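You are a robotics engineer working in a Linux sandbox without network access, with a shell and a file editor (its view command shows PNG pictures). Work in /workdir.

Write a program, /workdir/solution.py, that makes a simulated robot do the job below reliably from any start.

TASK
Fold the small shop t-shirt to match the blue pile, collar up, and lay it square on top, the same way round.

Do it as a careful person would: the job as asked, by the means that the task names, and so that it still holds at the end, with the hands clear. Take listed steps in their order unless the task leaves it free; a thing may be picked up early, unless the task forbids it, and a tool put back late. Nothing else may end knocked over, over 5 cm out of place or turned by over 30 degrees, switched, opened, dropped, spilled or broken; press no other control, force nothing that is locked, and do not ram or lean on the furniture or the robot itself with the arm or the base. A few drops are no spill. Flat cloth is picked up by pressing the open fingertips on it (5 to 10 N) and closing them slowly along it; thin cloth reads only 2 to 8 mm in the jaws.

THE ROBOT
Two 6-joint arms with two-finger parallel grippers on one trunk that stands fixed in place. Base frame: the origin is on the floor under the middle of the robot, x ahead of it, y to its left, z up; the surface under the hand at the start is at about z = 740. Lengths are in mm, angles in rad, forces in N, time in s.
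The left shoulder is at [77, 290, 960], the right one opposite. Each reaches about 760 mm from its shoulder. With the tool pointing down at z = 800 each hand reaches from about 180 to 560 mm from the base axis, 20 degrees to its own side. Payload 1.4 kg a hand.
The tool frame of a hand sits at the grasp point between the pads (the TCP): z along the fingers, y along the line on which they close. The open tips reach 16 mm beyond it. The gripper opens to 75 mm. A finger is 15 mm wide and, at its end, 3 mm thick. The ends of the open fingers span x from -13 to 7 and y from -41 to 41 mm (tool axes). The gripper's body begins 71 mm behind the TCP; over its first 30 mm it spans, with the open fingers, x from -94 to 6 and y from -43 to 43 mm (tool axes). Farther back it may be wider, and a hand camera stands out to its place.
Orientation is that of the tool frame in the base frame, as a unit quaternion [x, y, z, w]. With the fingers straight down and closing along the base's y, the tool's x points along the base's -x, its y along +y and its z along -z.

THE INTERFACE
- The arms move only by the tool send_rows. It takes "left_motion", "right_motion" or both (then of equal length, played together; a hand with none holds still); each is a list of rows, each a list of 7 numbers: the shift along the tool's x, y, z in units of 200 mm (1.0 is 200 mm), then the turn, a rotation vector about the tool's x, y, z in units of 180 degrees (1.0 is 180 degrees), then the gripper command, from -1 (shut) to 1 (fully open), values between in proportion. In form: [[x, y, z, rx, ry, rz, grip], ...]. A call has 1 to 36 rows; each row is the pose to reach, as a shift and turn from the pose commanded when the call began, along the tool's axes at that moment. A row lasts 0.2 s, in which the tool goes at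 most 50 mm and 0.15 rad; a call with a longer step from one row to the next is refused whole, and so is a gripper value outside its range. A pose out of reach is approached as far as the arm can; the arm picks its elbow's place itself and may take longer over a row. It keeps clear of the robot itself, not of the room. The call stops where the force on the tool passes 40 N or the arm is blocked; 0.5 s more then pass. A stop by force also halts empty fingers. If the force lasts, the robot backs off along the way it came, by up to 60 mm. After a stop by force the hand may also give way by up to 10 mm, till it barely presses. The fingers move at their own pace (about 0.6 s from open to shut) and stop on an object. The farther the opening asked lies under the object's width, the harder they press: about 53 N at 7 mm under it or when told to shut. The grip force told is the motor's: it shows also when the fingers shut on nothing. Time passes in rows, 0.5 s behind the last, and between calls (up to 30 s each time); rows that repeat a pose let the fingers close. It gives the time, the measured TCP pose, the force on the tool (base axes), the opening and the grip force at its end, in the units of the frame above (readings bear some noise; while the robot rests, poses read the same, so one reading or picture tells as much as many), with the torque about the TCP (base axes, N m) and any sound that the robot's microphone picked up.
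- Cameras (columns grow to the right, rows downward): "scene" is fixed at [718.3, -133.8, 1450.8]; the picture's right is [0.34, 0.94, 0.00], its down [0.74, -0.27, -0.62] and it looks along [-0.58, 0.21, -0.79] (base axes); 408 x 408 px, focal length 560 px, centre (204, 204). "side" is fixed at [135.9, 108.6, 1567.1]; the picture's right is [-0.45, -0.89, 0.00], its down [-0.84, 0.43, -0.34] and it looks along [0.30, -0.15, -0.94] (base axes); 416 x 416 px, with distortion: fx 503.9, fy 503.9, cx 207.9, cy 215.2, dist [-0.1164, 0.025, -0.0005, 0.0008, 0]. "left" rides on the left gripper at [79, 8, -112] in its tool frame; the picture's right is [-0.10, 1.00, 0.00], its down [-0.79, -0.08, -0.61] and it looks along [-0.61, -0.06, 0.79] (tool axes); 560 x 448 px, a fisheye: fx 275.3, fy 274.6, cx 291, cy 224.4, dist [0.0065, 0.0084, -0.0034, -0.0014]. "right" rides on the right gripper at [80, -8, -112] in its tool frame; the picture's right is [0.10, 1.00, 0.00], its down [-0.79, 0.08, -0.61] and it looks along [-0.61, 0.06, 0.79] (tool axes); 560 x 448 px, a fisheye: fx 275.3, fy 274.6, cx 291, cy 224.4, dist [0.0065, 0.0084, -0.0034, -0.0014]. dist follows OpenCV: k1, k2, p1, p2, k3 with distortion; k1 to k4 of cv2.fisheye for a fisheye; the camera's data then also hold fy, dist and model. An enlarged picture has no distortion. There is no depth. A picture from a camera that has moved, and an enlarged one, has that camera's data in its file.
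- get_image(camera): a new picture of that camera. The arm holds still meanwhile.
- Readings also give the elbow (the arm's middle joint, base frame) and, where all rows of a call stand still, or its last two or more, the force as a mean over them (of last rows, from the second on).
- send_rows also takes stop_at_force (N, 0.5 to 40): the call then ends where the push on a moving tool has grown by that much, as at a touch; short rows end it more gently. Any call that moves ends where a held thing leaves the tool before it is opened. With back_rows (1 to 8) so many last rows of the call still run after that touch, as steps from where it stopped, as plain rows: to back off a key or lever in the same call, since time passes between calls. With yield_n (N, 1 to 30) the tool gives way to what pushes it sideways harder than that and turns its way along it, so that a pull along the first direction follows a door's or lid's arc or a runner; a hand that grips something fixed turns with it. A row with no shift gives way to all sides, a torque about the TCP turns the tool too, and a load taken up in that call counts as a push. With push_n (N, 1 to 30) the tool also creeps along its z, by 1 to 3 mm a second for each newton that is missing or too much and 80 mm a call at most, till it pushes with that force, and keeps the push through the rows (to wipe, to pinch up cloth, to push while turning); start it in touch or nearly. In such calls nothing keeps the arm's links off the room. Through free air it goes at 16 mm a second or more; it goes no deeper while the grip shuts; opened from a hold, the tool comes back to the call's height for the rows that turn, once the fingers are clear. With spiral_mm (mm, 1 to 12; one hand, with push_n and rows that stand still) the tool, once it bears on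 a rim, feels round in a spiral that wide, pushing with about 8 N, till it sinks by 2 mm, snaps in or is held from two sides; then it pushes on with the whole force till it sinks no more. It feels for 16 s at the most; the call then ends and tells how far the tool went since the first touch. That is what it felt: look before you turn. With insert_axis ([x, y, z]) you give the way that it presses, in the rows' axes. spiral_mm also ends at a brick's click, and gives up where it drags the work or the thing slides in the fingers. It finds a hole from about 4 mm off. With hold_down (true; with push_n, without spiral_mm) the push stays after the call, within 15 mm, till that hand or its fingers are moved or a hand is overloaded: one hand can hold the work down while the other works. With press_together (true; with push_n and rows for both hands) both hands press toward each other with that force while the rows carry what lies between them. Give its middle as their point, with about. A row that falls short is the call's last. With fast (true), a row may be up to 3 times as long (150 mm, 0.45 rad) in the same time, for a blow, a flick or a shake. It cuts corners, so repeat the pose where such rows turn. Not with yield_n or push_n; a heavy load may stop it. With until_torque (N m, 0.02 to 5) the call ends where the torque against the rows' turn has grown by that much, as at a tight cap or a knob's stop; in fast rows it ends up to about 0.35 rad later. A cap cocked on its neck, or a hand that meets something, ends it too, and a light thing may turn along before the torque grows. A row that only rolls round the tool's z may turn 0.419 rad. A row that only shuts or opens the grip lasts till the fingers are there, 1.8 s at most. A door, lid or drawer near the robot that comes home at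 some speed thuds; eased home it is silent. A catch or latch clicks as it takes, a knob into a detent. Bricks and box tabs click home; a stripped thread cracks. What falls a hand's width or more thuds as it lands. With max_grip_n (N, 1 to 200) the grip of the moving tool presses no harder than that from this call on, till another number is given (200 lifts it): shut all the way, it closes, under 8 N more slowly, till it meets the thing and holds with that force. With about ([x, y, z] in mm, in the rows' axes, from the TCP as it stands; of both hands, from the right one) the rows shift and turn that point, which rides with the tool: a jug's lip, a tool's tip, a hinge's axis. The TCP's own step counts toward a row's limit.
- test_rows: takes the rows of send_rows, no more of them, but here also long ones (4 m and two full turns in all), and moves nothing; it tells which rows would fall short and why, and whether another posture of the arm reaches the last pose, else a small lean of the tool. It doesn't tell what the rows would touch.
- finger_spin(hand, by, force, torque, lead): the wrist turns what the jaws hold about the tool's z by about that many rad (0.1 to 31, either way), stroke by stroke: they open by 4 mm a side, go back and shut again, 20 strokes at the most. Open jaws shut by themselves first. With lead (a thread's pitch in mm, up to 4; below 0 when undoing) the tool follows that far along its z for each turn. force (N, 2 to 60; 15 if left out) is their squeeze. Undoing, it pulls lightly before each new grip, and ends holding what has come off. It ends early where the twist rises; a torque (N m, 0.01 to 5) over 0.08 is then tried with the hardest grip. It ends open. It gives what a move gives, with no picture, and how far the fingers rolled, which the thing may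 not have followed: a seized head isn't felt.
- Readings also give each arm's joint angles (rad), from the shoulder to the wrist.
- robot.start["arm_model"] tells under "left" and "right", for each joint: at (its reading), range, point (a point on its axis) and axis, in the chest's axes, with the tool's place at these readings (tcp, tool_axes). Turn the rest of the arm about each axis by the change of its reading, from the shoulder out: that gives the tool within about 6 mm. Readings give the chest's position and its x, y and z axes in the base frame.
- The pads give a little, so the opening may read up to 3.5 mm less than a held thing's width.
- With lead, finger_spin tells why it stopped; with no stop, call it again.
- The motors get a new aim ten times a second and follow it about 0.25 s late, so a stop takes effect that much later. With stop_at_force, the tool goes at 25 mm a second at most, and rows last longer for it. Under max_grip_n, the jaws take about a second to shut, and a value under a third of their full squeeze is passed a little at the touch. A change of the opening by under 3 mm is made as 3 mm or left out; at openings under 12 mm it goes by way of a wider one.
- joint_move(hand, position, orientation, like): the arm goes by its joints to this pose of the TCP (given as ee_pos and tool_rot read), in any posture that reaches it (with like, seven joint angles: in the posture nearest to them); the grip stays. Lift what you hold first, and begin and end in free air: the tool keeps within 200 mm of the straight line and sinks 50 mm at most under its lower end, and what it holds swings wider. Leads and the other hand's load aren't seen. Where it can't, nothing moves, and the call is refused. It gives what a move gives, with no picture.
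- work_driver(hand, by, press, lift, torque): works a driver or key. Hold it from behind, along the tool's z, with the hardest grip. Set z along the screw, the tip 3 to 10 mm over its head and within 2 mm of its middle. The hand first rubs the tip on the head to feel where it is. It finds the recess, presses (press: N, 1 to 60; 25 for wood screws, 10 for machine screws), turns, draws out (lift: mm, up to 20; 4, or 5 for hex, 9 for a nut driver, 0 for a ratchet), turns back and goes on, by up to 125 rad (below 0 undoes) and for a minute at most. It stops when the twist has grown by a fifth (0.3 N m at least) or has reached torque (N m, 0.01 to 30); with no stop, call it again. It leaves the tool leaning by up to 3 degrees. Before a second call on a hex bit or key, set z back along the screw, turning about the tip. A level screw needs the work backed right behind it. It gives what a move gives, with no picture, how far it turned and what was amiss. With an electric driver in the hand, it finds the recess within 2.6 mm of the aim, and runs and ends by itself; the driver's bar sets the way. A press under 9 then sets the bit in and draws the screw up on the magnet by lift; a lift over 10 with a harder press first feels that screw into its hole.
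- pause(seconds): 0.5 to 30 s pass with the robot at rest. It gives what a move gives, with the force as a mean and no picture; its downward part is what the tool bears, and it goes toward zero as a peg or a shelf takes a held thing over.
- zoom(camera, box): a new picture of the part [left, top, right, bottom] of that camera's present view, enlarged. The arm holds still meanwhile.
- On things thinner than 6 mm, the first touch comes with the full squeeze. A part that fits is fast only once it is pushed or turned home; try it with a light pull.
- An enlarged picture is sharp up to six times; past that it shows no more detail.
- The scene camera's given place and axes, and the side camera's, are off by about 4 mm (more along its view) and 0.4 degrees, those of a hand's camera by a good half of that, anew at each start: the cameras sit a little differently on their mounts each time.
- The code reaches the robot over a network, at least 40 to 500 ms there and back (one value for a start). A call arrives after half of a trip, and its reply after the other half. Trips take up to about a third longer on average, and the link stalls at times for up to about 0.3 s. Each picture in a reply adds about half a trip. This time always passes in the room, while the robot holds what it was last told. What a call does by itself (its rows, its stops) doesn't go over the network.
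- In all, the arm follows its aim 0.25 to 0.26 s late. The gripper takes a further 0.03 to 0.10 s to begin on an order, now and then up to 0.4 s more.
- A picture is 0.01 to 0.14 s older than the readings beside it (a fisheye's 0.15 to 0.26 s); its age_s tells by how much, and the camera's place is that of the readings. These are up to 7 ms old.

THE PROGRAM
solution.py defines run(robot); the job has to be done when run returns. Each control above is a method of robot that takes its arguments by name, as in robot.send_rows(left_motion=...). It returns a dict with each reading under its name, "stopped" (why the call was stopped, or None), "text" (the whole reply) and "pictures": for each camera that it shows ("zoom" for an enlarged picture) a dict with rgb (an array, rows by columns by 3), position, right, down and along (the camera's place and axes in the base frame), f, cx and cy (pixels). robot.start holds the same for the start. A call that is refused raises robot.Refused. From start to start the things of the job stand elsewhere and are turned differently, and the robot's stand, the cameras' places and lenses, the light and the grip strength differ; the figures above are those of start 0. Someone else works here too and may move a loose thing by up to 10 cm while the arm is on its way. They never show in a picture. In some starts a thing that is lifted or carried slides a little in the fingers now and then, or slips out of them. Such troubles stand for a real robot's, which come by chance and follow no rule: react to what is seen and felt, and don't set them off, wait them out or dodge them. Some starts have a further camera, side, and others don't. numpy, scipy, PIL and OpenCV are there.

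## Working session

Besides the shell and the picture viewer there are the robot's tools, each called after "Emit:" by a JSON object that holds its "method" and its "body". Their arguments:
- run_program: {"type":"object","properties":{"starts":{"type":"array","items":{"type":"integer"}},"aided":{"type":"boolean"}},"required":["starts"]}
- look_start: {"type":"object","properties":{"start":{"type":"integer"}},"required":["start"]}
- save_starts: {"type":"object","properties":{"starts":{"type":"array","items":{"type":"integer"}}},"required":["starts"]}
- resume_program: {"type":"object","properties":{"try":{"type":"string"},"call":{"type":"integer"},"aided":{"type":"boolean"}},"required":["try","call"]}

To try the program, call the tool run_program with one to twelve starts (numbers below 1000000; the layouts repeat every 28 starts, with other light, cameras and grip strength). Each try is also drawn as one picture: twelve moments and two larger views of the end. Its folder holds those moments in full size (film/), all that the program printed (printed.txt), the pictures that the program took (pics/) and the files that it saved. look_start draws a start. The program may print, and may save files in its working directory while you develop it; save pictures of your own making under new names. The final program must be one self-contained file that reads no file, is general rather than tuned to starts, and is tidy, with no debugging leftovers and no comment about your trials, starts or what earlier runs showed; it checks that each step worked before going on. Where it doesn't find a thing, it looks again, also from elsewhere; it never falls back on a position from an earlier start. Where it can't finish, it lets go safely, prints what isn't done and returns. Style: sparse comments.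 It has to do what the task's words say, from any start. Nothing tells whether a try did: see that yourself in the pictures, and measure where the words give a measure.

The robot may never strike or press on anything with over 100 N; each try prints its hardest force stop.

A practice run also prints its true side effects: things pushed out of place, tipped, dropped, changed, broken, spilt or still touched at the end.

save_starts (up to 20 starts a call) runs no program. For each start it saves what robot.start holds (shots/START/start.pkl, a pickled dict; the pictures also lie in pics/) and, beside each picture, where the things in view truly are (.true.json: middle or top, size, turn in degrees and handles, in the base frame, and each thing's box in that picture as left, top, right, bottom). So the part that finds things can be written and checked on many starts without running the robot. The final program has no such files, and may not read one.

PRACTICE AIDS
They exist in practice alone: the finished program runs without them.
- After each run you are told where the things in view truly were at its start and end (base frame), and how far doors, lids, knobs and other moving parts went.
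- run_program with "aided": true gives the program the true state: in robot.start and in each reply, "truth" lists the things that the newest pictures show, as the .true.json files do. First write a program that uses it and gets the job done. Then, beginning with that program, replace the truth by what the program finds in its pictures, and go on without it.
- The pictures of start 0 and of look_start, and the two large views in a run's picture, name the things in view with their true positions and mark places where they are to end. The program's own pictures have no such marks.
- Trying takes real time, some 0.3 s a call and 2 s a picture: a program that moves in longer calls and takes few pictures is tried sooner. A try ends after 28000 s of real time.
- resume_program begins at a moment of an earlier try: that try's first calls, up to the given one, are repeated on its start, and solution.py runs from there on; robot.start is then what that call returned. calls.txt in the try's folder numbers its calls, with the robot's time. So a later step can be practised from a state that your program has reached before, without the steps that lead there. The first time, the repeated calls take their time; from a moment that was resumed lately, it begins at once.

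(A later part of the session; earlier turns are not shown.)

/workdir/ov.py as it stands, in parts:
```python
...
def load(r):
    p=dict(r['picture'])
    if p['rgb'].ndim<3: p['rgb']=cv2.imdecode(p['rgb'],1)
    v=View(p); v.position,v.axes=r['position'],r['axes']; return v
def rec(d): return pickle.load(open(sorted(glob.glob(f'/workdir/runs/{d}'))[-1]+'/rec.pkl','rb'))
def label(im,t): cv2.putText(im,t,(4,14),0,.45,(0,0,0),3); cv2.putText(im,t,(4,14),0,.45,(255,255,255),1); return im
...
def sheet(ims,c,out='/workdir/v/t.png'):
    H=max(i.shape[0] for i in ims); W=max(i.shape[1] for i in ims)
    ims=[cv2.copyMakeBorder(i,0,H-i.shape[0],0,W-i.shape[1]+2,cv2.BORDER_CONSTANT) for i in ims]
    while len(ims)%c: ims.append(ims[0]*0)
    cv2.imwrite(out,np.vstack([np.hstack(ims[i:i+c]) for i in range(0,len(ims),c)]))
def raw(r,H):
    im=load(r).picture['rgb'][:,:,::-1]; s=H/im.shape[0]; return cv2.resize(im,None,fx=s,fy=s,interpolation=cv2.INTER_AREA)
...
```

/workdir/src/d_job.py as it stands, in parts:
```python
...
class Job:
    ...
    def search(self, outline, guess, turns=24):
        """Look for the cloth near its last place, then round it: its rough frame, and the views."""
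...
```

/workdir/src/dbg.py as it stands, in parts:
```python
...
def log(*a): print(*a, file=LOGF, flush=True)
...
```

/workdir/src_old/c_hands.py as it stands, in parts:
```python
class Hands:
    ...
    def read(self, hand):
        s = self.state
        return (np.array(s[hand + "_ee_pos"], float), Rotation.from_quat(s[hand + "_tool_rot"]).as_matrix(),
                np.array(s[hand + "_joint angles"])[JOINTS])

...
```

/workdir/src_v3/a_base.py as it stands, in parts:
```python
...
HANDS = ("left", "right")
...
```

View /workdir/v/p42.png

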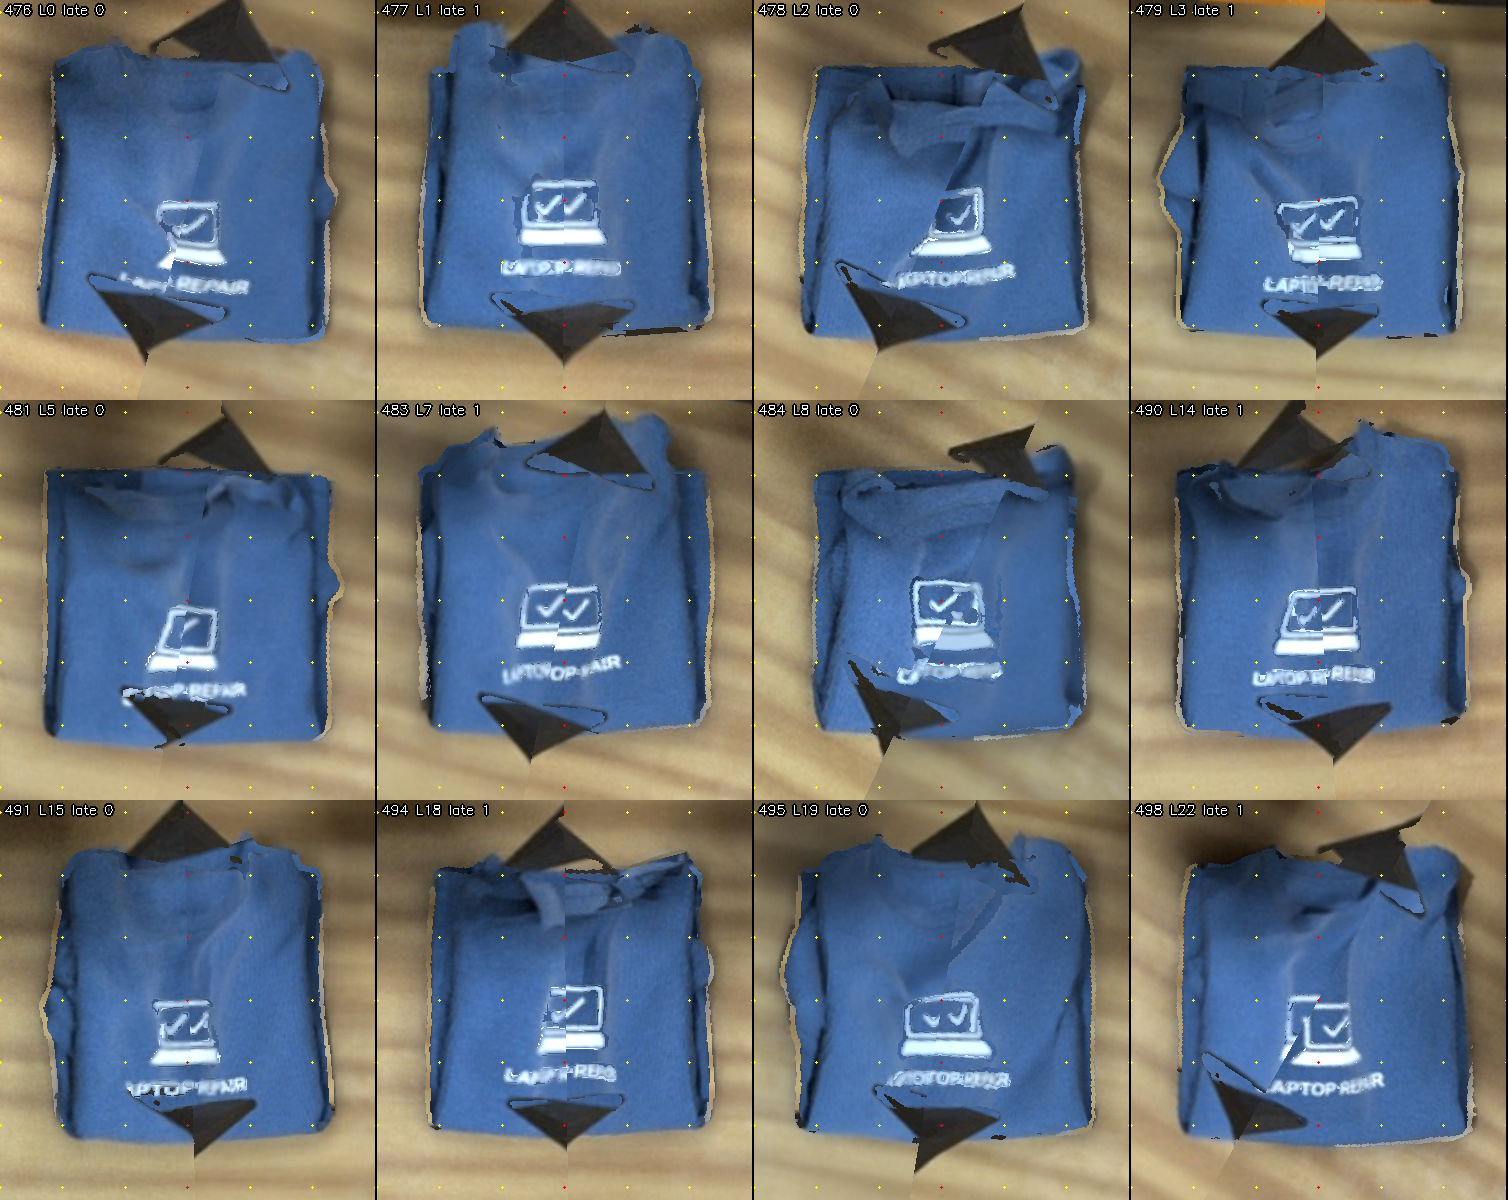

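View /workdir/v/e42.png

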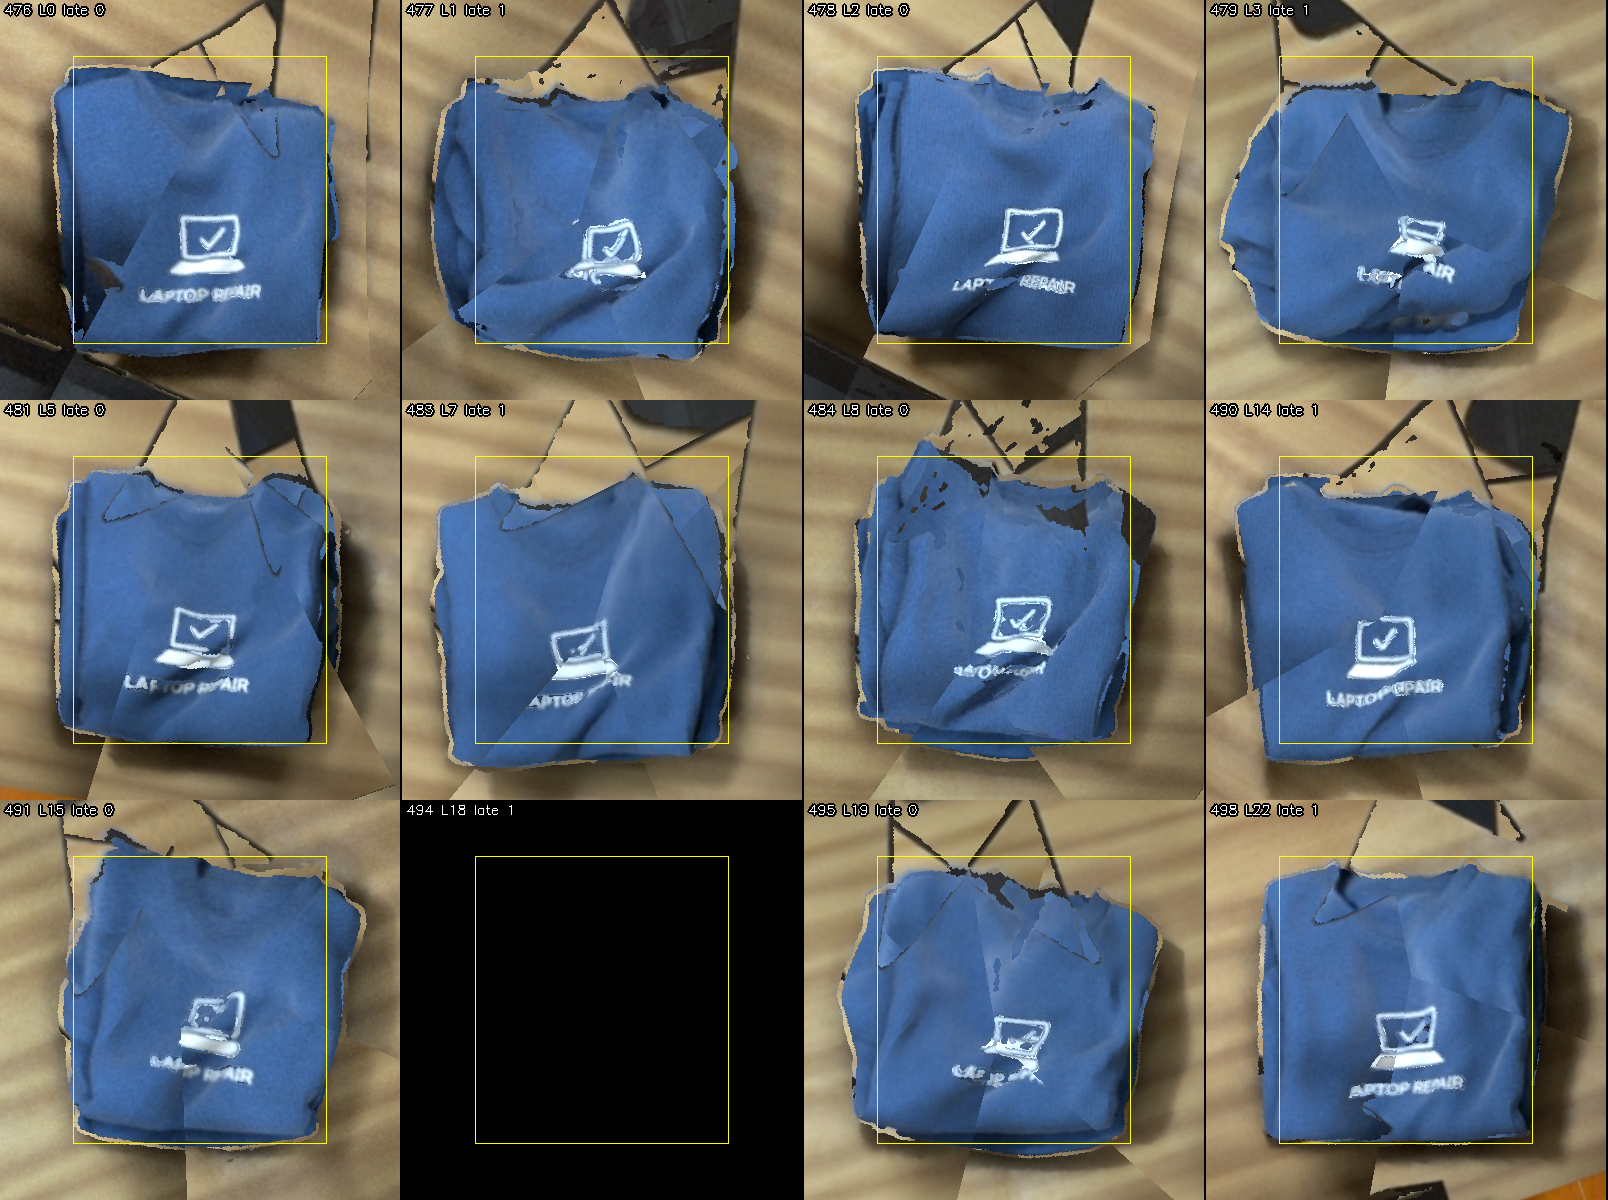

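```bash
cd /workdir && for s in 476 479 495 498; do echo "#### $s"; sed -n '/== 10/,$p' runs/042_start$s/log.txt | cut -c1-190; done
```

```text
#### 476
== 10 lay it on the pile
  agree 0.87
  refit pic82 (-30, -100) [325.   2.] -> [1. 4.] 1.4 [235. 211.]
  before true (400,82)@-24.7 size 218x211 neck [117.  -4.] hem [100.  22.  98. -31.] z 752 top 774 [397.0, 78.0, 752.0]
  settle #221 t=336/1852 r tip=[349.   2. 766.] err=[ 1.  0. -0.] cmd=[4. 4. 5.] rerr=[ 0. -0. -0.] F=[-2. -1.  2.] w=49.0
  press  #226 t=341/1873 r tip=[350.   5. 755.] err=[  2.   3. -11.] cmd=[  4.   1. -10.] rerr=[2. 0. 0.] F=[-6. -6. 12.] w=49.0
  skim 0.0 -0.1 give 3.0 [-5. -7.  9.]
  skim 1.0 -0.5 give 2.0 [ -6. -10.  11.]
  skim 2.0 -0.3 give 2.0 [ -7. -11.  13.]
  skim 2.0 -0.5 give 2.0 [ -7. -13.  16.]
  skim 2.0 -1.1 give 1.0 [ -7. -14.  16.]
  skim 3.0 -0.9 give 2.0 [ -7. -14.  17.]
  skim 3.0 -0.9 give 2.0 [ -6. -14.  16.]
  skim 3.0 -1.0 give 2.0 [ -7. -14.  17.]
  skim 3.0 -1.0 give 2.0 [ -7. -14.  17.]
  skim 3.0 -0.5 give 2.0 [ -6. -13.  17.]
  MISSED the finger does not slide under the cloth
  CLEAR 
  search (396,78)@335.4 0.88
  packet pic89 (397,79)@334.3 [237.2 210.8]
   true (400,82)@-24.8 size 217x212 neck [117.  -3.] hem [100.  23.  97. -31.] z 752 top 775
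  agree 0.87
  refit pic90 (-30, -100) [326.   2.] -> [1. 3.] 1.6 [235. 210.]
  before true (400,82)@-24.8 size 217x212 neck [117.  -3.] hem [100.  23.  97. -31.] z 752 top 775 [397.0, 78.0, 752.0]
  settle #253 t=375/2006 r tip=[350.   1. 767.] err=[ 1. -1.  1.] cmd=[ 3.  1. -3.] rerr=[-0. -0. -0.] F=[-3. -0.  2.] w=47.7
  press  #256 t=379/2033 r tip=[351.   2. 754.] err=[  2.   0. -12.] cmd=[ 1. -0. -9.] rerr=[ 1. -0.  0.] F=[-2. -2.  6.] w=47.7
  skim 1.0 -0.5 give 6.0 [-5. -5.  6.]
  skim 1.0 -0.2 give 3.0 [-5. -7.  7.]
  skim 15.0 1.6 give 4.0 [-2. -3.  2.]
  skim 23.0 1.2 give 5.0 [-3. -3.  2.]
  close  #261 t=386/2094 r tip=[365.  27. 752.] err=[ 16.  25. -14.] cmd=[ -1.   0. -10.] rerr=[ 2. -1.  1.] F=[-4. -3.  5.] w=8.8
  after true (401,82)@-24.7 size 212x211 neck [117.  -4.] hem [ 99.  22.  96. -31.] z 753 top 782 [398.0, 79.0, 753.0]
  grip [ -6. -64.] size [234.6 210.1] far side 100.52713669509046 100.76991408680675
  carry #265 t=391/2151 r tip=[ 247. -206.  859.] err=[-4.  1. -6.] cmd=[ 4. -1.  6.] rerr=[-0.  1. -1.] F=[-0.  3. -4.] w=8.6
  creep [-0. -0.  0.] 
  creep [1. 5. 4.] 
  creep [-7.  2.  1.] 
  creep [-1. -2.  0.] 
  creep [ 3.  1. -0.] 
  creep [ 1. -2.  1.] 
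  creep [ 1. -3.  6.] 
  settle #274 t=404/2233 r tip=[ 336. -428.  802.] err=[ 2. -3.  2.] cmd=[ 2. -2. -8.] rerr=[-0. -0.  0.] F=[-0.  0.  3.] w=8.3
-- 10 call 277 t=413/2276 pics 98 shirt (42,-46)@11.4 packet (397,83)@335.9 pile (315,-367)@21.1
== 11 check it
-- 11 call 283 t=425/2287 pics 101 shirt (42,-46)@11.4 packet (397,83)@335.9 pile (315,-367)@21.1
   FINAL pile (320,-362)@23.0 off [-21.   7.] turn 1 u -124..90 v -104..122 true (298,-364)@24.2 size 202x215 neck [106. -11.] hem [100.  33.  62. -19.] z 796 top 829
#### 479
== 10 lay it on the pile
  agree 0.87
  refit pic86 (-30, -100) [416. -52.] -> [ 5. 12.] -1.0 [226. 234.]
  before true (438,45)@3.9 size 201x228 neck [116. -15.] hem [111.  60. 101. -31.] z 752 top 776 [441.0, 45.0, 752.0]
  settle #239 t=310/1705 r tip=[444. -46. 765.] err=[ 1. -0. -1.] cmd=[-2.  7. -6.] rerr=[-0. -0. -0.] F=[-3. -1.  1.] w=48.3
  press  #241 t=312/1723 r tip=[443. -45. 755.] err=[ -1.   1. -11.] cmd=[ -0.   6. -10.] rerr=[-0.  0. -0.] F=[-4. -4.  4.] w=48.3
  skim 1.0 0.1 give 9.0 [-6. -5.  4.]
  skim 11.0 0.9 give 10.0 [-6. -5.  4.]
  skim 17.0 0.1 give 8.0 [-5. -5.  4.]
  skim 23.0 0.4 give 8.0 [-6. -4.  4.]
  close  #246 t=318/1787 r tip=[445. -13. 754.] err=[  1.  32. -12.] cmd=[ -3.   1. -15.] rerr=[ 1. -0. -0.] F=[-3. -2.  5.] w=8.9
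  after true (434,46)@4.8 size 190x226 neck [121. -18.] hem [116.  57. 105. -32.] z 753 top 781 [441.0, 48.0, 753.0]
  grip [ -4. -74.] size [226.1 234.3] far side 110.24516583012836 109.48978203973725
  carry #250 t=322/1849 r tip=[ 513. -237.  848.] err=[ -5.   2. -17.] cmd=[ 5. -2. 17.] rerr=[ 1.  3. -0.] F=[-2.  0. -3.] w=8.6
  creep [1. 3. 6.] 
  creep [-1.  1.  1.] 
  creep [-1. -1. -1.] 
  creep [2. 1. 1.] 
  creep [0. 3. 1.] 
  creep [1. 1. 3.] 
  creep [ 1. -2.  6.] 
  settle #259 t=333/1989 r tip=[ 421. -464.  805.] err=[ 1. -2.  5.] cmd=[-4. -8. -5.] rerr=[-1. -1. -1.] F=[-4.  3.  0.] w=8.4
-- 10 call 262 t=341/2057 pics 94 shirt (62,-20)@5.5 packet (448,61)@1.1 pile (450,-399)@-23.6
== 11 check it
-- 11 call 268 t=353/2069 pics 97 shirt (62,-20)@5.5 packet (448,61)@1.1 pile (450,-399)@-23.6
   FINAL pile (462,-398)@-24.0 off [-3. 10.] turn -6 u -103..91 v -132..133 true (463,-388)@-29.8 size 178x233 neck [100. -20.] hem [ 88.  96.  88. -12.] z 791 top 823
#### 495
== 10 lay it on the pile
  agree 0.90
  refit pic86 (-30, -100) [419. -83.] -> [3. 0.] 2.3 [236. 228.]
  before true (437,17)@6.7 size 210x226 neck [121. -15.] hem [105.  48. 105. -41.] z 752 top 776 [439.0, 19.0, 752.0]
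  settle #242 t=363/1942 r tip=[441. -84. 766.] err=[ 0. -0.  0.] cmd=[ 4.  1. -6.] rerr=[-0. -1.  0.] F=[-7. -1.  2.] w=47.5
  press  #245 t=366/1959 r tip=[441. -84. 752.] err=[  0.  -0. -14.] cmd=[  4.   1. -10.] rerr=[ 0. -0.  1.] F=[-7. -2.  4.] w=47.5
  skim 2.0 0.0 give 8.0 [-7. -3.  4.]
  skim 5.0 0.5 give 8.0 [-5. -4.  2.]
  skim 12.0 1.1 give 9.0 [-6. -3.  3.]
  skim 19.0 0.5 give 9.0 [-5. -6.  5.]
  skim 22.0 0.5 give 7.0 [-6. -3.  2.]
  close  #251 t=374/2030 r tip=[443. -58. 748.] err=[  3.  25. -18.] cmd=[ -2.   6. -11.] rerr=[ 1. -1.  1.] F=[-6. -2.  3.] w=8.0
  after true (438,17)@6.7 size 205x228 neck [120. -16.] hem [105.  48. 103. -39.] z 752 top 777 [439.0, 20.0, 752.0]
  grip [ -6. -78.] size [236.3 228. ] far side 116.02248059534591 118.02135638239487
  strain 11.1 [ 551. -185.  800.] q [  4.  67.  40.  66.  59. -19.]
  strain 14.8 [ 571. -230.  821.] q [ -0.  64.  40.  65.  61. -20.]
  strain 16.1 [ 580. -283.  865.] q [ -5.  59.  40.  66.  66. -18.]
  carry #255 t=380/2087 r tip=[ 573. -278.  846.] err=[ -7.   6. -18.] cmd=[ 7. -6. 18.] rerr=[1. 3. 0.] F=[ 1.  0. -2.] w=5.3
  creep [1. 1. 0.] 
  creep [ 4. -1.  2.] 
  creep [ 5. -1. 22.] 
  creep [ 3. -2.  7.] 
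  creep [1. 5. 2.] 
  creep [ -7.   2. -13.] 
  creep [-4.  9. -3.] 
  settle #264 t=393/2183 r tip=[ 491. -507.  797.] err=[-2.  2. -3.] cmd=[  2. -19.   8.] rerr=[ 0.  1. -0.] F=[ 6. -0. -0.] w=5.3
-- 10 call 267 t=397/2208 pics 94 shirt (61,-65)@10.7 packet (438,20)@7.9 pile (521,-438)@-19.3
== 11 check it
-- 11 call 273 t=408/2217 pics 97 shirt (61,-65)@10.7 packet (438,20)@7.9 pile (521,-438)@-19.3
   FINAL pile (533,-437)@-18.0 off [-3.  8.] turn -7 u -101..107 v -125..126 true (532,-428)@-25.1 size 194x227 neck [107. -40.] hem [ 98.  58.  88. -34.] z 794 top 822
#### 498
== 10 lay it on the pile
  agree 0.87
  refit pic82 (-30, -100) [ 388. -101.] -> [2. 2.] -0.8 [232. 215.]
  before true (442,-11)@-13.7 size 222x205 neck [116.   9.] hem [ 88.  41.  90. -30.] z 752 top 773 [440.0, -10.0, 752.0]
  settle #214 t=359/1859 r tip=[ 413. -101.  766.] err=[ 2. -0. -0.] cmd=[-4. -2. -6.] rerr=[-0. -1.  0.] F=[ 0. -0.  2.] w=48.1
  press  #216 t=362/1865 r tip=[ 414. -101.  757.] err=[ 3.  0. -9.] cmd=[ -5.  -2. -12.] rerr=[ 0. -0. -0.] F=[ 0. -1.  4.] w=47.8
  skim 2.0 -0.3 give 10.0 [-0. -3.  5.]
  skim 3.0 -0.1 give 9.0 [-3. -4.  6.]
  skim 13.0 -0.2 give 6.0 [-4. -4.  4.]
  skim 19.0 -0.2 give 5.0 [-4. -2.  1.]
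  skim 21.0 0.1 give 7.0 [-5. -3.  3.]
  close  #222 t=370/1915 r tip=[413. -74. 752.] err=[  2.  27. -14.] cmd=[  3.   1. -12.] rerr=[ 1.  1. -1.] F=[-4. -3.  6.] w=7.2
  after true (442,-12)@-13.4 size 218x207 neck [115.   9.] hem [ 88.  42.  90. -30.] z 753 top 784 [440.0, -10.0, 753.0]
  grip [-14. -69.] size [232.4 215.3] far side 106.52104514127977 106.43351468317263
  carry #226 t=376/1968 r tip=[ 351. -277.  857.] err=[-5.  5. -8.] cmd=[ 5. -5.  8.] rerr=[ 1.  2. -0.] F=[-1.  1. -3.] w=7.0
  creep [-0.  3. -1.] 
  creep [-0.  1.  0.] 
  creep [-1. -2.  5.] 
  creep [-1.  4.  4.] 
  creep [-0.  1.  3.] 
  creep [ 6. -7.  5.] 
  creep [ 3. -0.  3.] 
  settle #235 t=389/2095 r tip=[ 272. -515.  800.] err=[ 0. -0. -0.] cmd=[ -9.  -4. -10.] rerr=[-0. -0.  0.] F=[2. 1. 3.] w=6.7
-- 10 call 238 t=393/2125 pics 90 shirt (76,-206)@24.5 packet (443,-9)@346.9 pile (307,-457)@-21.7
== 11 check it
-- 11 call 244 t=406/2135 pics 93 shirt (76,-206)@24.5 packet (443,-9)@346.9 pile (307,-457)@-21.7
   FINAL pile (314,-455)@-19.0 off [-2.  5.] turn -1 u -112..107 v -106..114 true (313,-450)@-19.8 size 215x217 neck [113.   1.] hem [ 94.  51.  86. -43.] z 794 top 820
```

```bash
cd /workdir && cat ov.py && python3 - <<'E'
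import pickle,glob
for d in sorted(glob.glob('runs/042_*'))[:12:4]:
    R=pickle.load(open(d+'/rec.pkl','rb'))
    print(d)
    for k,t in R[-1]['truth'].items(): print('  ',k,t)
E
```

```text
import pickle,sys,glob,os
exec(open('/workdir/src/a_base.py').read()+open('/workdir/src/b_view.py').read())
from tile import tile
np.set_printoptions(precision=1,suppress=True,linewidth=170)
def load(r):
    p=dict(r['picture'])
    if p['rgb'].ndim<3: p['rgb']=cv2.imdecode(p['rgb'],1)
    v=View(p); v.position,v.axes=r['position'],r['axes']; return v
def rec(d): return pickle.load(open(sorted(glob.glob(f'/workdir/runs/{d}'))[-1]+'/rec.pkl','rb'))
def label(im,t): cv2.putText(im,t,(4,14),0,.45,(0,0,0),3); cv2.putText(im,t,(4,14),0,.45,(255,255,255),1); return im
def orth(vs,F,z,box,res,grid=50):
    """Mosaic of views on plane z in frame F; box=(u0,u1,v0,v1), u up."""
    U,V=np.meshgrid(np.arange(box[1],box[0],-res),np.arange(box[3],box[2],-res),indexing='ij')
    P=np.dstack([F.place(np.dstack([U,V])),np.full(U.shape,z)]); out=np.zeros(U.shape+(3,),np.uint8); best=np.zeros(U.shape)
    for v in vs:
        s=P-v.position; w=s[...,2]**2/(s**2).sum(2)**2*v.picture['f']**2
        ok=v.sample(np.float32(v.blue|v.wood|v.pale),P)>.3
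        im=v.sample(v.picture['rgb'],P); w=w*(ok+.01)*(im.sum(2)>0)
        g=np.median(v.picture['rgb'][v.blue>0],0) if v.blue.any() else np.array([60,90,130])
        im=np.uint8(np.clip(im*(np.array([65,100,150])/g),0,255))
        out[w>best]=im[w>best]; best=np.maximum(w,best)
    out=out[:,:,::-1].copy()
    if grid:
      for x in range(-1000,1000,grid):
        for y in range(-1000,1000,grid): cv2.circle(out,(int((box[3]-y)/res),int((box[1]-x)/res)),1,(0,255,255) if y else (0,0,255),-1)
    return out
def sheet(ims,c,out='/workdir/v/t.png'):
    H=max(i.shape[0] for i in ims); W=max(i.shape[1] for i in ims)
    ims=[cv2.copyMakeBorder(i,0,H-i.shape[0],0,W-i.shape[1]+2,cv2.BORDER_CONSTANT) for i in ims]
    while len(ims)%c: ims.append(ims[0]*0)
    cv2.imwrite(out,np.vstack([np.hstack(ims[i:i+c]) for i in range(0,len(ims),c)]))
def raw(r,H):
    im=load(r).picture['rgb'][:,:,::-1]; s=H/im.shape[0]; return cv2.resize(im,None,fx=s,fy=s,interpolation=cv2.INTER_AREA)
def state(d,k):
    j=pickle.load(open(sorted(glob.glob(f'/workdir/runs/{d}'))[-1]+f'/state{k}.pkl','rb'))['job']
    return {a:Frame(*x[1:]) if isinstance(x,tuple) and x[0]=='F' else x for a,x in j.items()}
if __name__=='__main__':
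    # ov.py cols H RUN:i,j ... (raw pictures, 1-based)
    ims=[]
    for a in sys.argv[3:]:
        d,ks=a.split(':'); R=rec(d)
        for k in ks.split(','):
            r=R[int(k)-1 if int(k)>0 else int(k)]; ims.append(label(raw(r,int(sys.argv[2])),f"{d[-8:]} {k} s{r['tag']} {r['cam']}"))
    sheet(ims,int(sys.argv[1]))
runs/042_start476
   shirt {'name': 'small shop t-shirt', 'centre': [304.0, -367.0, 796.0], 'corners': [[164.0, -312.0, 791.0], [247.0, -499.0, 791.0], [425.0, -430.0, 792.0], [355.0, -215.0, 799.0]], 'top_z': 829.0, 'own_corners': [[376.0, -293.0, 786.0], [362.0, -356.0, 783.0], [357.0, -465.0, 780.0], [332.0, -352.0, 795.0]], 'lies_open': 0.27, 'neck': [399.0, -331.0, 783.0]}
   pile1 {'name': 'folded blue t-shirt', 'centre': [320.0, -362.0, 771.0], 'size': [215.0, 244.0, 21.0], 'yaw': -67.0, 'tilt': 0, 'foot_top_z': [761.0, 781.0]}
   pile0 {'name': 'red pack', 'centre': [413.0, 820.0, 751.0], 'size': [55.0, 36.0, 22.0], 'yaw': 0.0, 'tilt': 0, 'foot_top_z': [740.0, 762.0]}
runs/042_start481
   shirt {'name': 'small shop t-shirt', 'centre': [360.0, -360.0, 795.0], 'corners': [[251.0, -263.0, 799.0], [269.0, -469.0, 793.0], [478.0, -450.0, 791.0], [460.0, -237.0, 788.0]], 'top_z': 823.0, 'own_corners': [[463.0, -316.0, 788.0], [449.0, -394.0, 783.0], [398.0, -467.0, 782.0], [338.0, -360.0, 794.0]], 'lies_open': 0.27, 'neck': [471.0, -348.0, 783.0]}
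   pile1 {'name': 'folded blue t-shirt', 'centre': [371.0, -362.0, 771.0], 'size': [215.0, 244.0, 21.0], 'yaw': -81.0, 'tilt': 0, 'foot_top_z': [761.0, 781.0]}
   pile0 {'name': 'folded blue t-shirt', 'centre': [382.0, -348.0, 750.0], 'size': [215.0, 244.0, 21.0], 'yaw': -84.0, 'tilt': 0, 'foot_top_z': [738.0, 762.0]}
runs/042_start491
   shirt {'name': 'small shop t-shirt', 'centre': [416.0, -400.0, 795.0], 'corners': [[282.0, -431.0, 787.0], [444.0, -547.0, 774.0], [562.0, -344.0, 787.0], [369.0, -267.0, 801.0]], 'top_z': 821.0, 'own_corners': [[528.0, -411.0, 790.0], [493.0, -463.0, 789.0], [397.0, -461.0, 794.0], [475.0, -293.0, 780.0]], 'lies_open': 0.29, 'neck': [508.0, -475.0, 783.0]}
   pile1 {'name': 'folded blue t-shirt', 'centre': [416.0, -401.0, 771.0], 'size': [215.0, 244.0, 21.0], 'yaw': -114.0, 'tilt': 0, 'foot_top_z': [761.0, 781.0]}
   pile0 {'name': 'folded blue t-shirt', 'centre': [426.0, -396.0, 750.0], 'size': [215.0, 244.0, 21.0], 'yaw': -116.0, 'tilt': 0, 'foot_top_z': [738.0, 762.0]}
```

```bash
cd /workdir && cat > tab.py <<'E'
import re,glob,sys,numpy as np
for run in sys.argv[1:]:
  for d in sorted(glob.glob(f'runs/{run}_*')):
    t=open(d+'/log.txt').read()
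    if 'FINAL' not in t: print(d,'no final'); continue
    tr=re.findall(r'true \((-?\d+),(-?\d+)\)@(-?[\d.]+) size (\d+)x(\d+)',t)
    g=re.findall(r'grip \[ *(-?\d+)\.? +(-?\d+)',t)
    f=re.search(r'FINAL pile \((-?\d+),(-?\d+)\)@(-?[\d.]+) off \[ *(-?\d+)\.? +(-?\d+)\.?\] turn (-?\d+)',t).groups()
    b=tr[-3] if 'before' in t else tr[-2]
    x,y,a=map(float,b[:3]); px,py,pa=map(float,f[:3])
    line=np.degrees(np.arctan2(y-py,x-px))-90
    print(d[-3:],'L%-2d'%(int(d[-3:])%28),t.split('\n')[0][:14],'first',tr[0][3]+'x'+tr[0][4],'before',b[3]+'x'+b[4],'end',tr[-1][3]+'x'+tr[-1][4],'d',int(tr[-1][3])-int(b[3]),int(tr[-1][4])-int(b[4]),'| dist %.0f start %.0f line %.0f pile %.0f'%(np.hypot(x-px,y-py),a,line,pa),'grip',g[-1] if g else '', 'off',f[3:],'top',t.split('top ')[-1][:3])
E
python3 tab.py 040 041 042; python3 - <<'E'
import pickle
L=pickle.load(open('/workdir/layouts.pkl','rb'))
print(type(L), len(L)); 
for k in (L if isinstance(L,dict) else range(len(L))): print(k, str(L[k])[:260])
E
```

```text
runs/040_start0 no final
runs/041_start448 no final
449 L1  slack 22 late  first 221x195 before 223x193 end 209x204 d -14 11 | dist 440 start -15 line 1 pile 20 grip ('1', '-66') off ('-3', '-5', '-6') top 824
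runs/041_start450 no final
451 L3  slack 0 late 1 first 220x212 before 216x222 end 182x229 d -34 7 | dist 447 start 8 line 2 pile -24 grip ('3', '-76') off ('7', '-19', '-5') top 821
453 L5  slack 22 late  first 190x210 before 189x209 end 183x218 d -6 9 | dist 435 start -14 line -5 pile 9 grip ('-3', '-68') off ('5', '-19', '-3') top 827
455 L7  slack 40 late  first 213x212 before 214x212 end 206x212 d -8 0 | dist 463 start 6 line 14 pile 8 grip ('2', '-77') off ('1', '5', '-6') top 819
456 L8  slack 0 late 0 first 218x194 before 215x198 end 214x209 d -1 11 | dist 501 start -1 line 2 pile 2 grip ('3', '-69') off ('-2', '-14', '-13') top 823
462 L14 slack 22 late  first 212x215 before 208x216 end 204x209 d -4 -7 | dist 448 start 1 line 3 pile 29 grip ('-2', '-70') off ('-3', '-5', '4') top 824
463 L15 slack 40 late  first 216x203 before 214x207 end 203x206 d -11 -1 | dist 447 start 8 line -3 pile -24 grip ('-1', '-70') off ('6', '-6', '-3') top 820
466 L18 slack 0 late 1 first 215x207 before 244x186 end 210x204 d -34 18 | dist 452 start -30 line -10 pile 13 grip ('9', '-60') off ('-22', '-25', '-1') top 824
467 L19 slack 22 late  first 212x204 before 206x217 end 185x214 d -21 -3 | dist 462 start 7 line 12 pile -18 grip ('-2', '-69') off ('10', '-22', '-7') top 825
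470 L22 slack 40 late  first 213x204 before 219x198 end 212x206 d -7 8 | dist 466 start -15 line -16 pile -19 grip ('1', '-62') off ('3', '-22', '-10') top 818
476 L0  late 0 first 217x208 before 217x212 end 202x215 d -15 3 | dist 451 start -25 line -10 pile 23 grip ('-6', '-64') off ('-21', '7', '1') top 829
477 L1  late 1 first 227x199 before 221x205 end 205x203 d -16 -2 | dist 451 start -10 line 2 pile 22 grip ('-16', '-65') off ('-13', '15', '-3') top 832
478 L2  late 0 first 208x211 before 225x200 end 210x213 d -15 13 | dist 440 start -24 line -8 pile 26 grip ('-9', '-59') off ('-12', '-5', '-6') top 828
479 L3  late 1 first 216x200 before 201x228 end 178x233 d -23 5 | dist 444 start 4 line 3 pile -24 grip ('-4', '-74') off ('-3', '10', '-6') top 823
481 L5  late 0 first 214x214 before 214x210 end 210x210 d -4 0 | dist 445 start -11 line -3 pile 9 grip ('-7', '-63') off ('-5', '8', '-3') top 823
483 L7  late 1 first 223x195 before 222x200 end 220x207 d -2 7 | dist 461 start 10 line 15 pile 8 grip ('-5', '-68') off ('-19', '24', '1') top 815
484 L8  late 0 first 207x201 before 219x193 end 207x213 d -12 20 | dist 504 start 2 line 4 pile 3 grip ('5', '-58') off ('-4', '4', '-9') top 827
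490 L14 late 1 first 211x213 before 215x211 end 203x206 d -12 -5 | dist 450 start -4 line 3 pile 29 grip ('-13', '-69') off ('-26', '25', '4') top 827
491 L15 late 0 first 219x193 before 217x198 end 202x210 d -15 12 | dist 443 start 10 line -3 pile -24 grip ('-2', '-63') off ('-3', '3', '-5') top 821
runs/042_start494 no final
495 L19 late 0 first 215x214 before 210x226 end 194x227 d -16 1 | dist 464 start 7 line 12 pile -18 grip ('-6', '-78') off ('-3', '8', '-7') top 822
498 L22 late 1 first 215x216 before 222x205 end 215x217 d -7 12 | dist 462 start -14 line -16 pile -19 grip ('-14', '-69') off ('-2', '5', '-1') top 820
<class 'dict'> 22
0 {'hem': array([227.5,  -8. ]), 'A': np.float64(8.692054357481833), 'pile': array([ 320., -361.]), 'P': 23.0}
1 {'hem': array([245.5, -10. ]), 'A': np.float64(-2.959917288948816), 'pile': array([ 424., -450.]), 'P': 20.0}
2 {'hem': array([251.5, -12.5]), 'A': np.float64(22.451093535681732), 'pile': array([ 336., -332.]), 'P': 26.0}
3 {'hem': array([295. , 163.5]), 'A': np.float64(-1.8342586081720393), 'pile': array([ 462., -398.]), 'P': -24.0}
5 {'hem': array([202.,  59.]), 'A': np.float64(4.5077707934013524), 'pile': array([ 370., -360.]), 'P': 9.0}
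6 {'hem': array([222. , -74.5]), 'A': np.float64(8.39004044562202), 'pile': array([ 378., -466.]), 'P': -3.0}
7 {'hem': array([262.5, 108. ]), 'A': np.float64(7.837138905424752), 'pile': array([ 553., -400.]), 'P': 8.0}
8 {'hem': array([ 238.5, -172. ]), 'A': np.float64(21.86745646518156), 'pile': array([ 442., -534.]), 'P': 2.0}
10 {'hem': array([272. ,  36.5]), 'A': np.float64(6.346728628883611), 'pile': array([ 410., -412.]), 'P': 11.0}
11 {'hem': array([193.5,  82. ]), 'A': np.float64(-3.9125820261262425), 'pile': array([ 338., -439.]), 'P': -11.0}
12 {'hem': array([246.5,  62.5]), 'A': np.float64(0.5332441851437856), 'pile': array([ 414., -452.]), 'P': 2.0}
14 {'hem': array([237.,  42.]), 'A': np.float64(-4.153192487415711), 'pile': array([ 423., -468.]), 'P': 29.0}
15 {'hem': array([221., 146.]), 'A': np.float64(-4.979999596310984), 'pile': array([ 416., -401.]), 'P': -24.0}
16 {'hem': array([281.,  61.]), 'A': np.float64(9.7542479063211), 'pile': array([ 440., -367.]), 'P': -8.0}
17 {'hem': array([227.5,  42.5]), 'A': np.float64(-0.41475020812490976), 'pile': array([ 374., -472.]), 'P': 11.0}
18 {'hem': array([200., 129.]), 'A': np.float64(-3.4359943422945856), 'pile': array([ 316., -448.]), 'P': 13.0}
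19 {'hem': array([288.,  63.]), 'A': np.float64(4.153192487415711), 'pile': array([ 534., -435.]), 'P': -18.0}
21 {'hem': array([277.,  25.]), 'A': np.float64(20.569904866026512), 'pile': array([ 332., -329.]), 'P': 6.0}
22 {'hem': array([ 246.5, -123.5]), 'A': np.float64(24.100811675178345), 'pile': array([ 314., -455.]), 'P': -19.0}
23 {'hem': array([ 223. , -136.5]), 'A': np.float64(9.949602341766688), 'pile': array([ 336., -504.]), 'P': 16.0}
24 {'hem': array([242.,  23.]), 'A': np.float64(7.007456566168176), 'pile': array([ 373., -378.]), 'P': 9.0}
26 {'hem': array([237.5, -98.5]), 'A': np.float64(11.867312015995243), 'pile': array([ 371., -593.]), 'P': -17.0}
```

```bash
cd /workdir && python3 st.py 042 strip && cp v/t.png v/s42.png; python3 st.py 042 turned && cp v/t.png v/u42.png
```

```text
(no output)
```

View /workdir/v/s42.png

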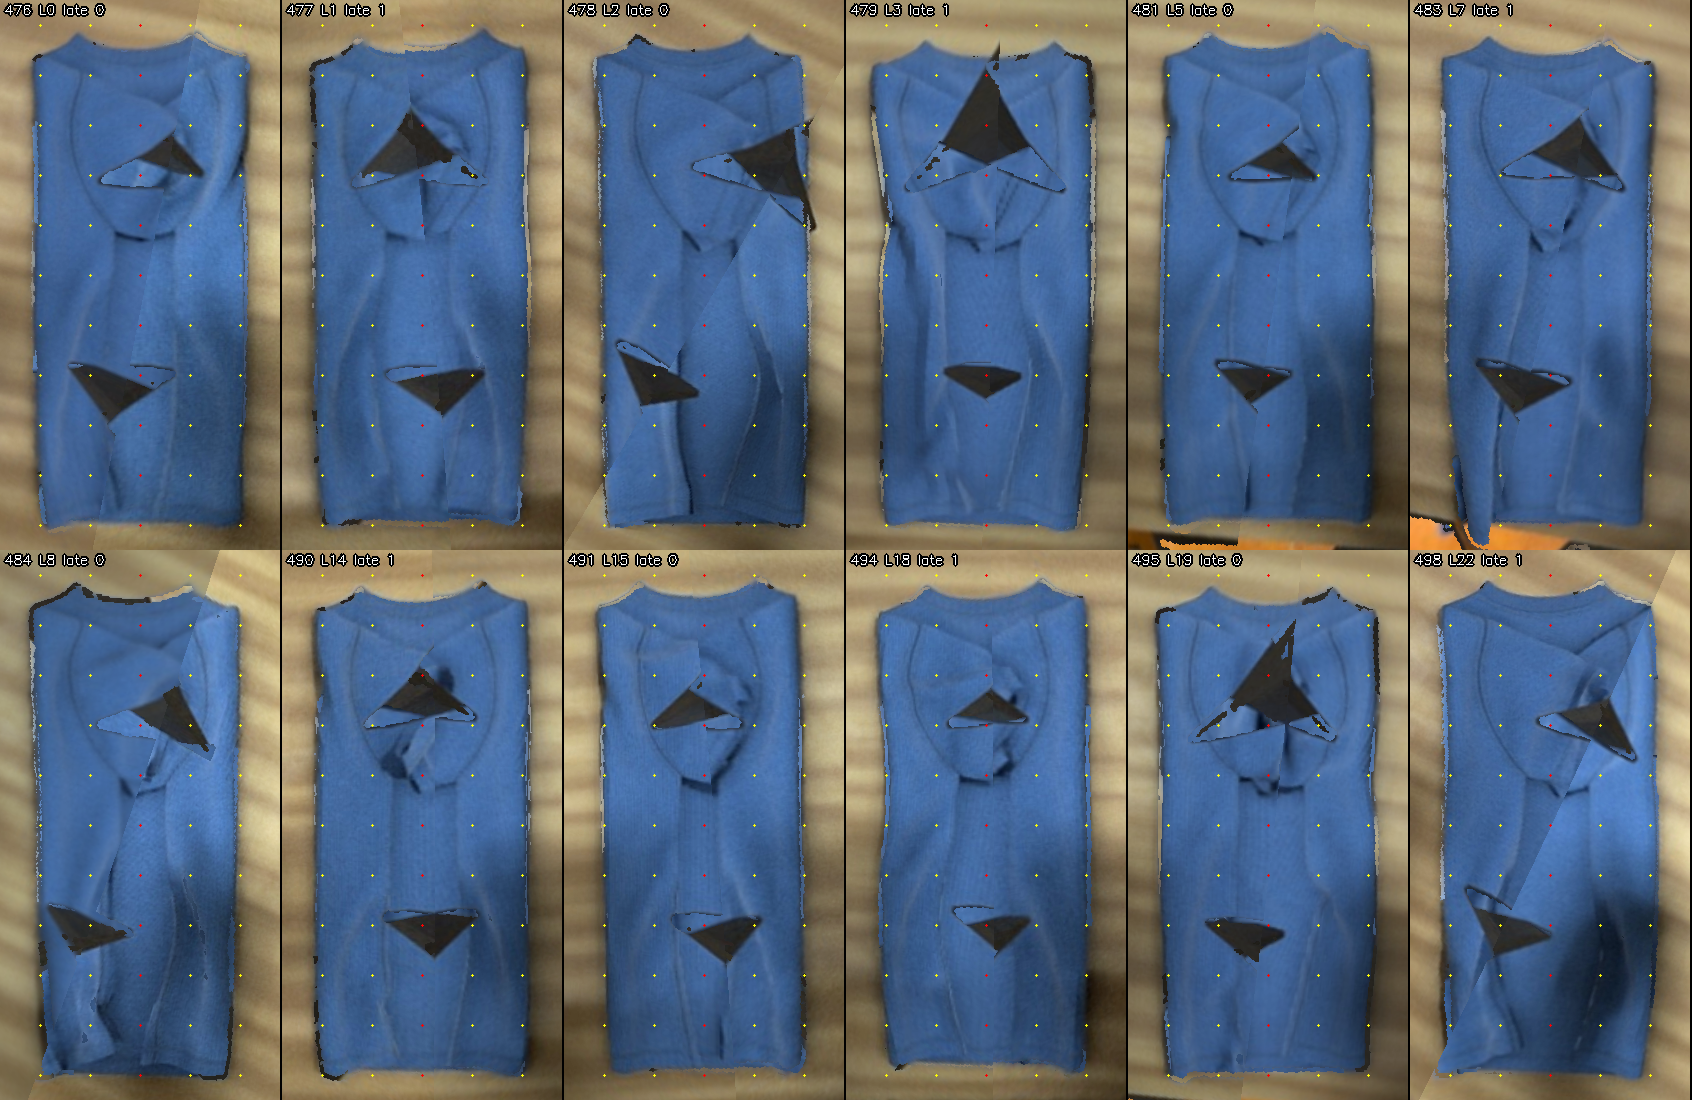

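View /workdir/v/u42.png

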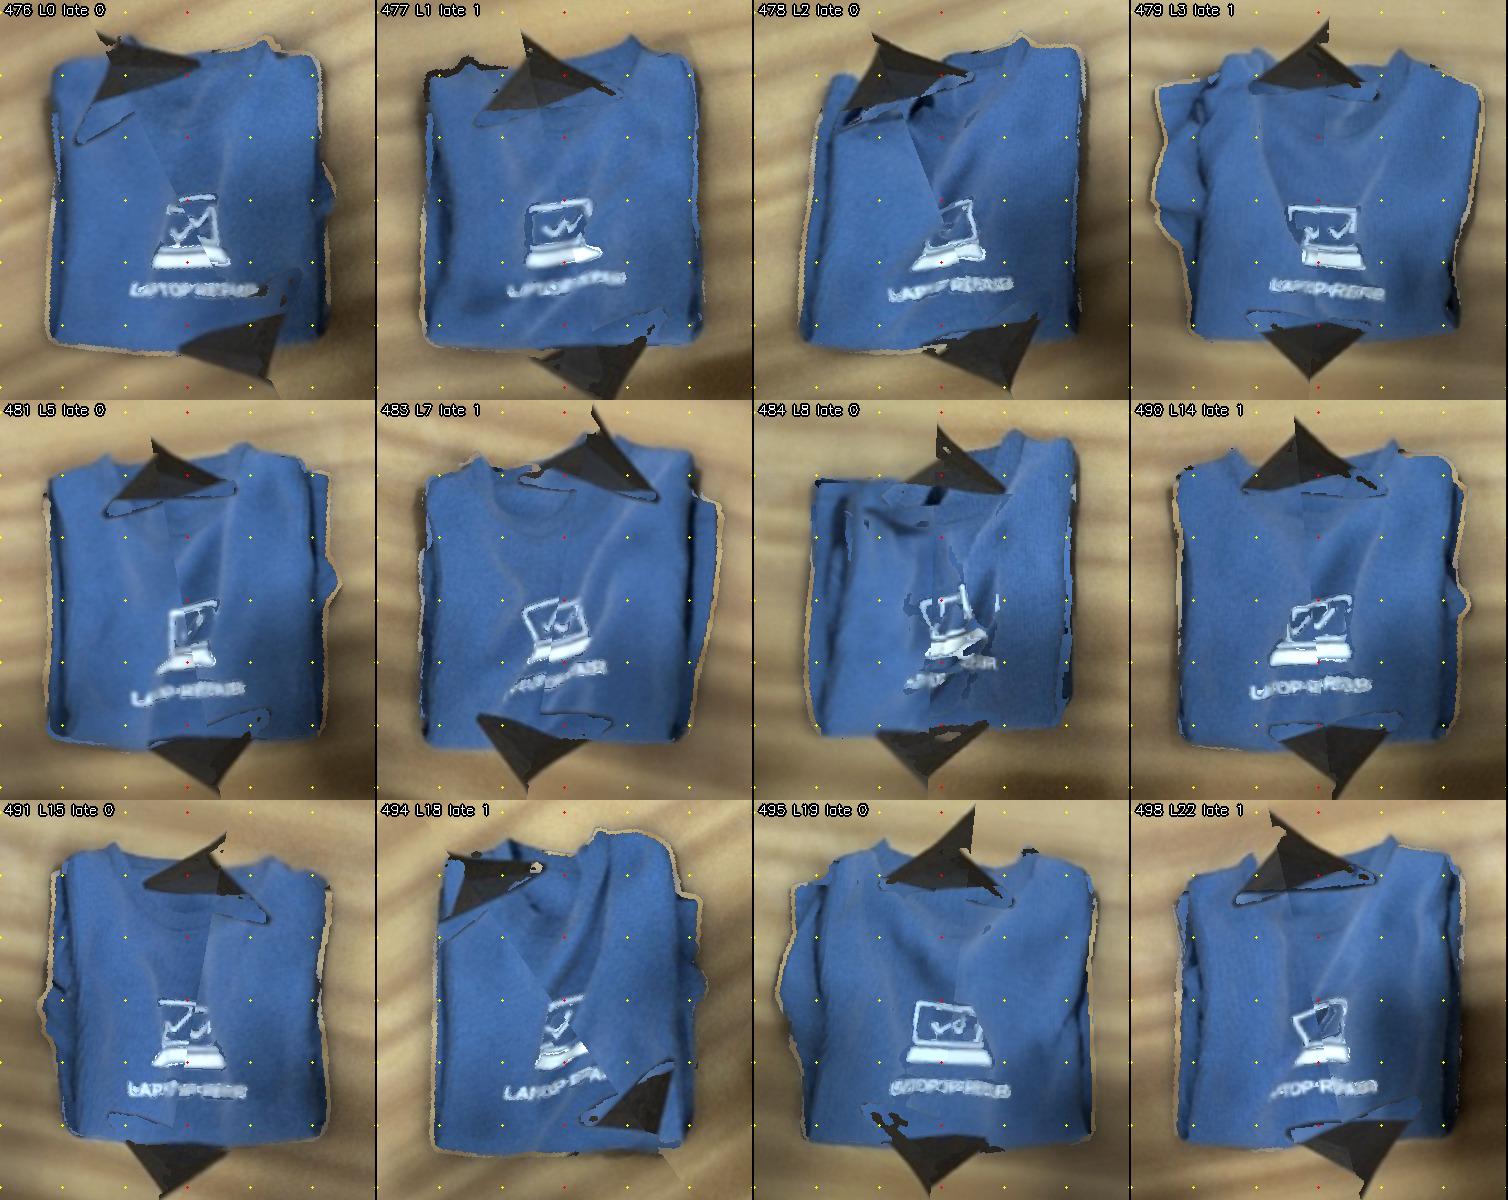

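```bash
cd /workdir && cat mid.py; python3 - <<'E'
from ov import *
ims=[]
for s in (479,495,481):
    R=rec(f'042_start{s}'); rs=[r for r in R if r['tag']=='7']
    print(s,[r['cam'] for r in rs])
    for r in rs[-8:]:
        if r['cam'] in HANDS: ims.append(label(raw(r,330),f"{s} {r['cam']}"))
sheet(ims,4)
E
```

```text
from ov import *
ims=[]
for d in sorted(glob.glob(f'runs/{sys.argv[1]}_*')):
    R=pickle.load(open(d+'/rec.pkl','rb')); L=[r for r in R if r['tag']=='7' and r['cam']=='left'][2::2]
    for i in range(int(sys.argv[2])):
        im=np.zeros((190,200,3),np.uint8)
        if i<len(L):
            im=load(L[i]).picture['rgb'][20:250,150:392,::-1]; im=cv2.resize(np.uint8(np.clip(im*(115/np.median(im)),0,255)),(200,190),interpolation=cv2.INTER_AREA)
        ims.append(label(im,d[-3:]+f' V{i+1}'))
sheet(ims,8)
479 ['left', 'right', 'left', 'right', 'scene', 'side', 'left', 'right', 'scene', 'side', 'left', 'right', 'scene', 'side', 'left', 'right', 'scene', 'side', 'left', 'right', 'scene', 'side', 'left', 'right', 'scene', 'side', 'left', 'right', 'scene', 'side', 'left', 'right', 'scene', 'side']
495 ['left', 'right', 'left', 'right', 'scene', 'side', 'left', 'right', 'scene', 'side', 'left', 'right', 'scene', 'side', 'left', 'right', 'scene', 'side', 'left', 'right', 'scene', 'side', 'left', 'right', 'scene', 'side', 'left', 'right', 'scene', 'side', 'left', 'right', 'scene', 'side']
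481 ['left', 'right', 'left', 'right', 'scene', 'side', 'left', 'right', 'scene', 'side', 'left', 'right', 'scene', 'side', 'left', 'right', 'scene', 'side', 'left', 'right', 'scene', 'side', 'left', 'right', 'scene', 'side', 'left', 'right', 'scene', 'side', 'left', 'right', 'scene', 'side']
```

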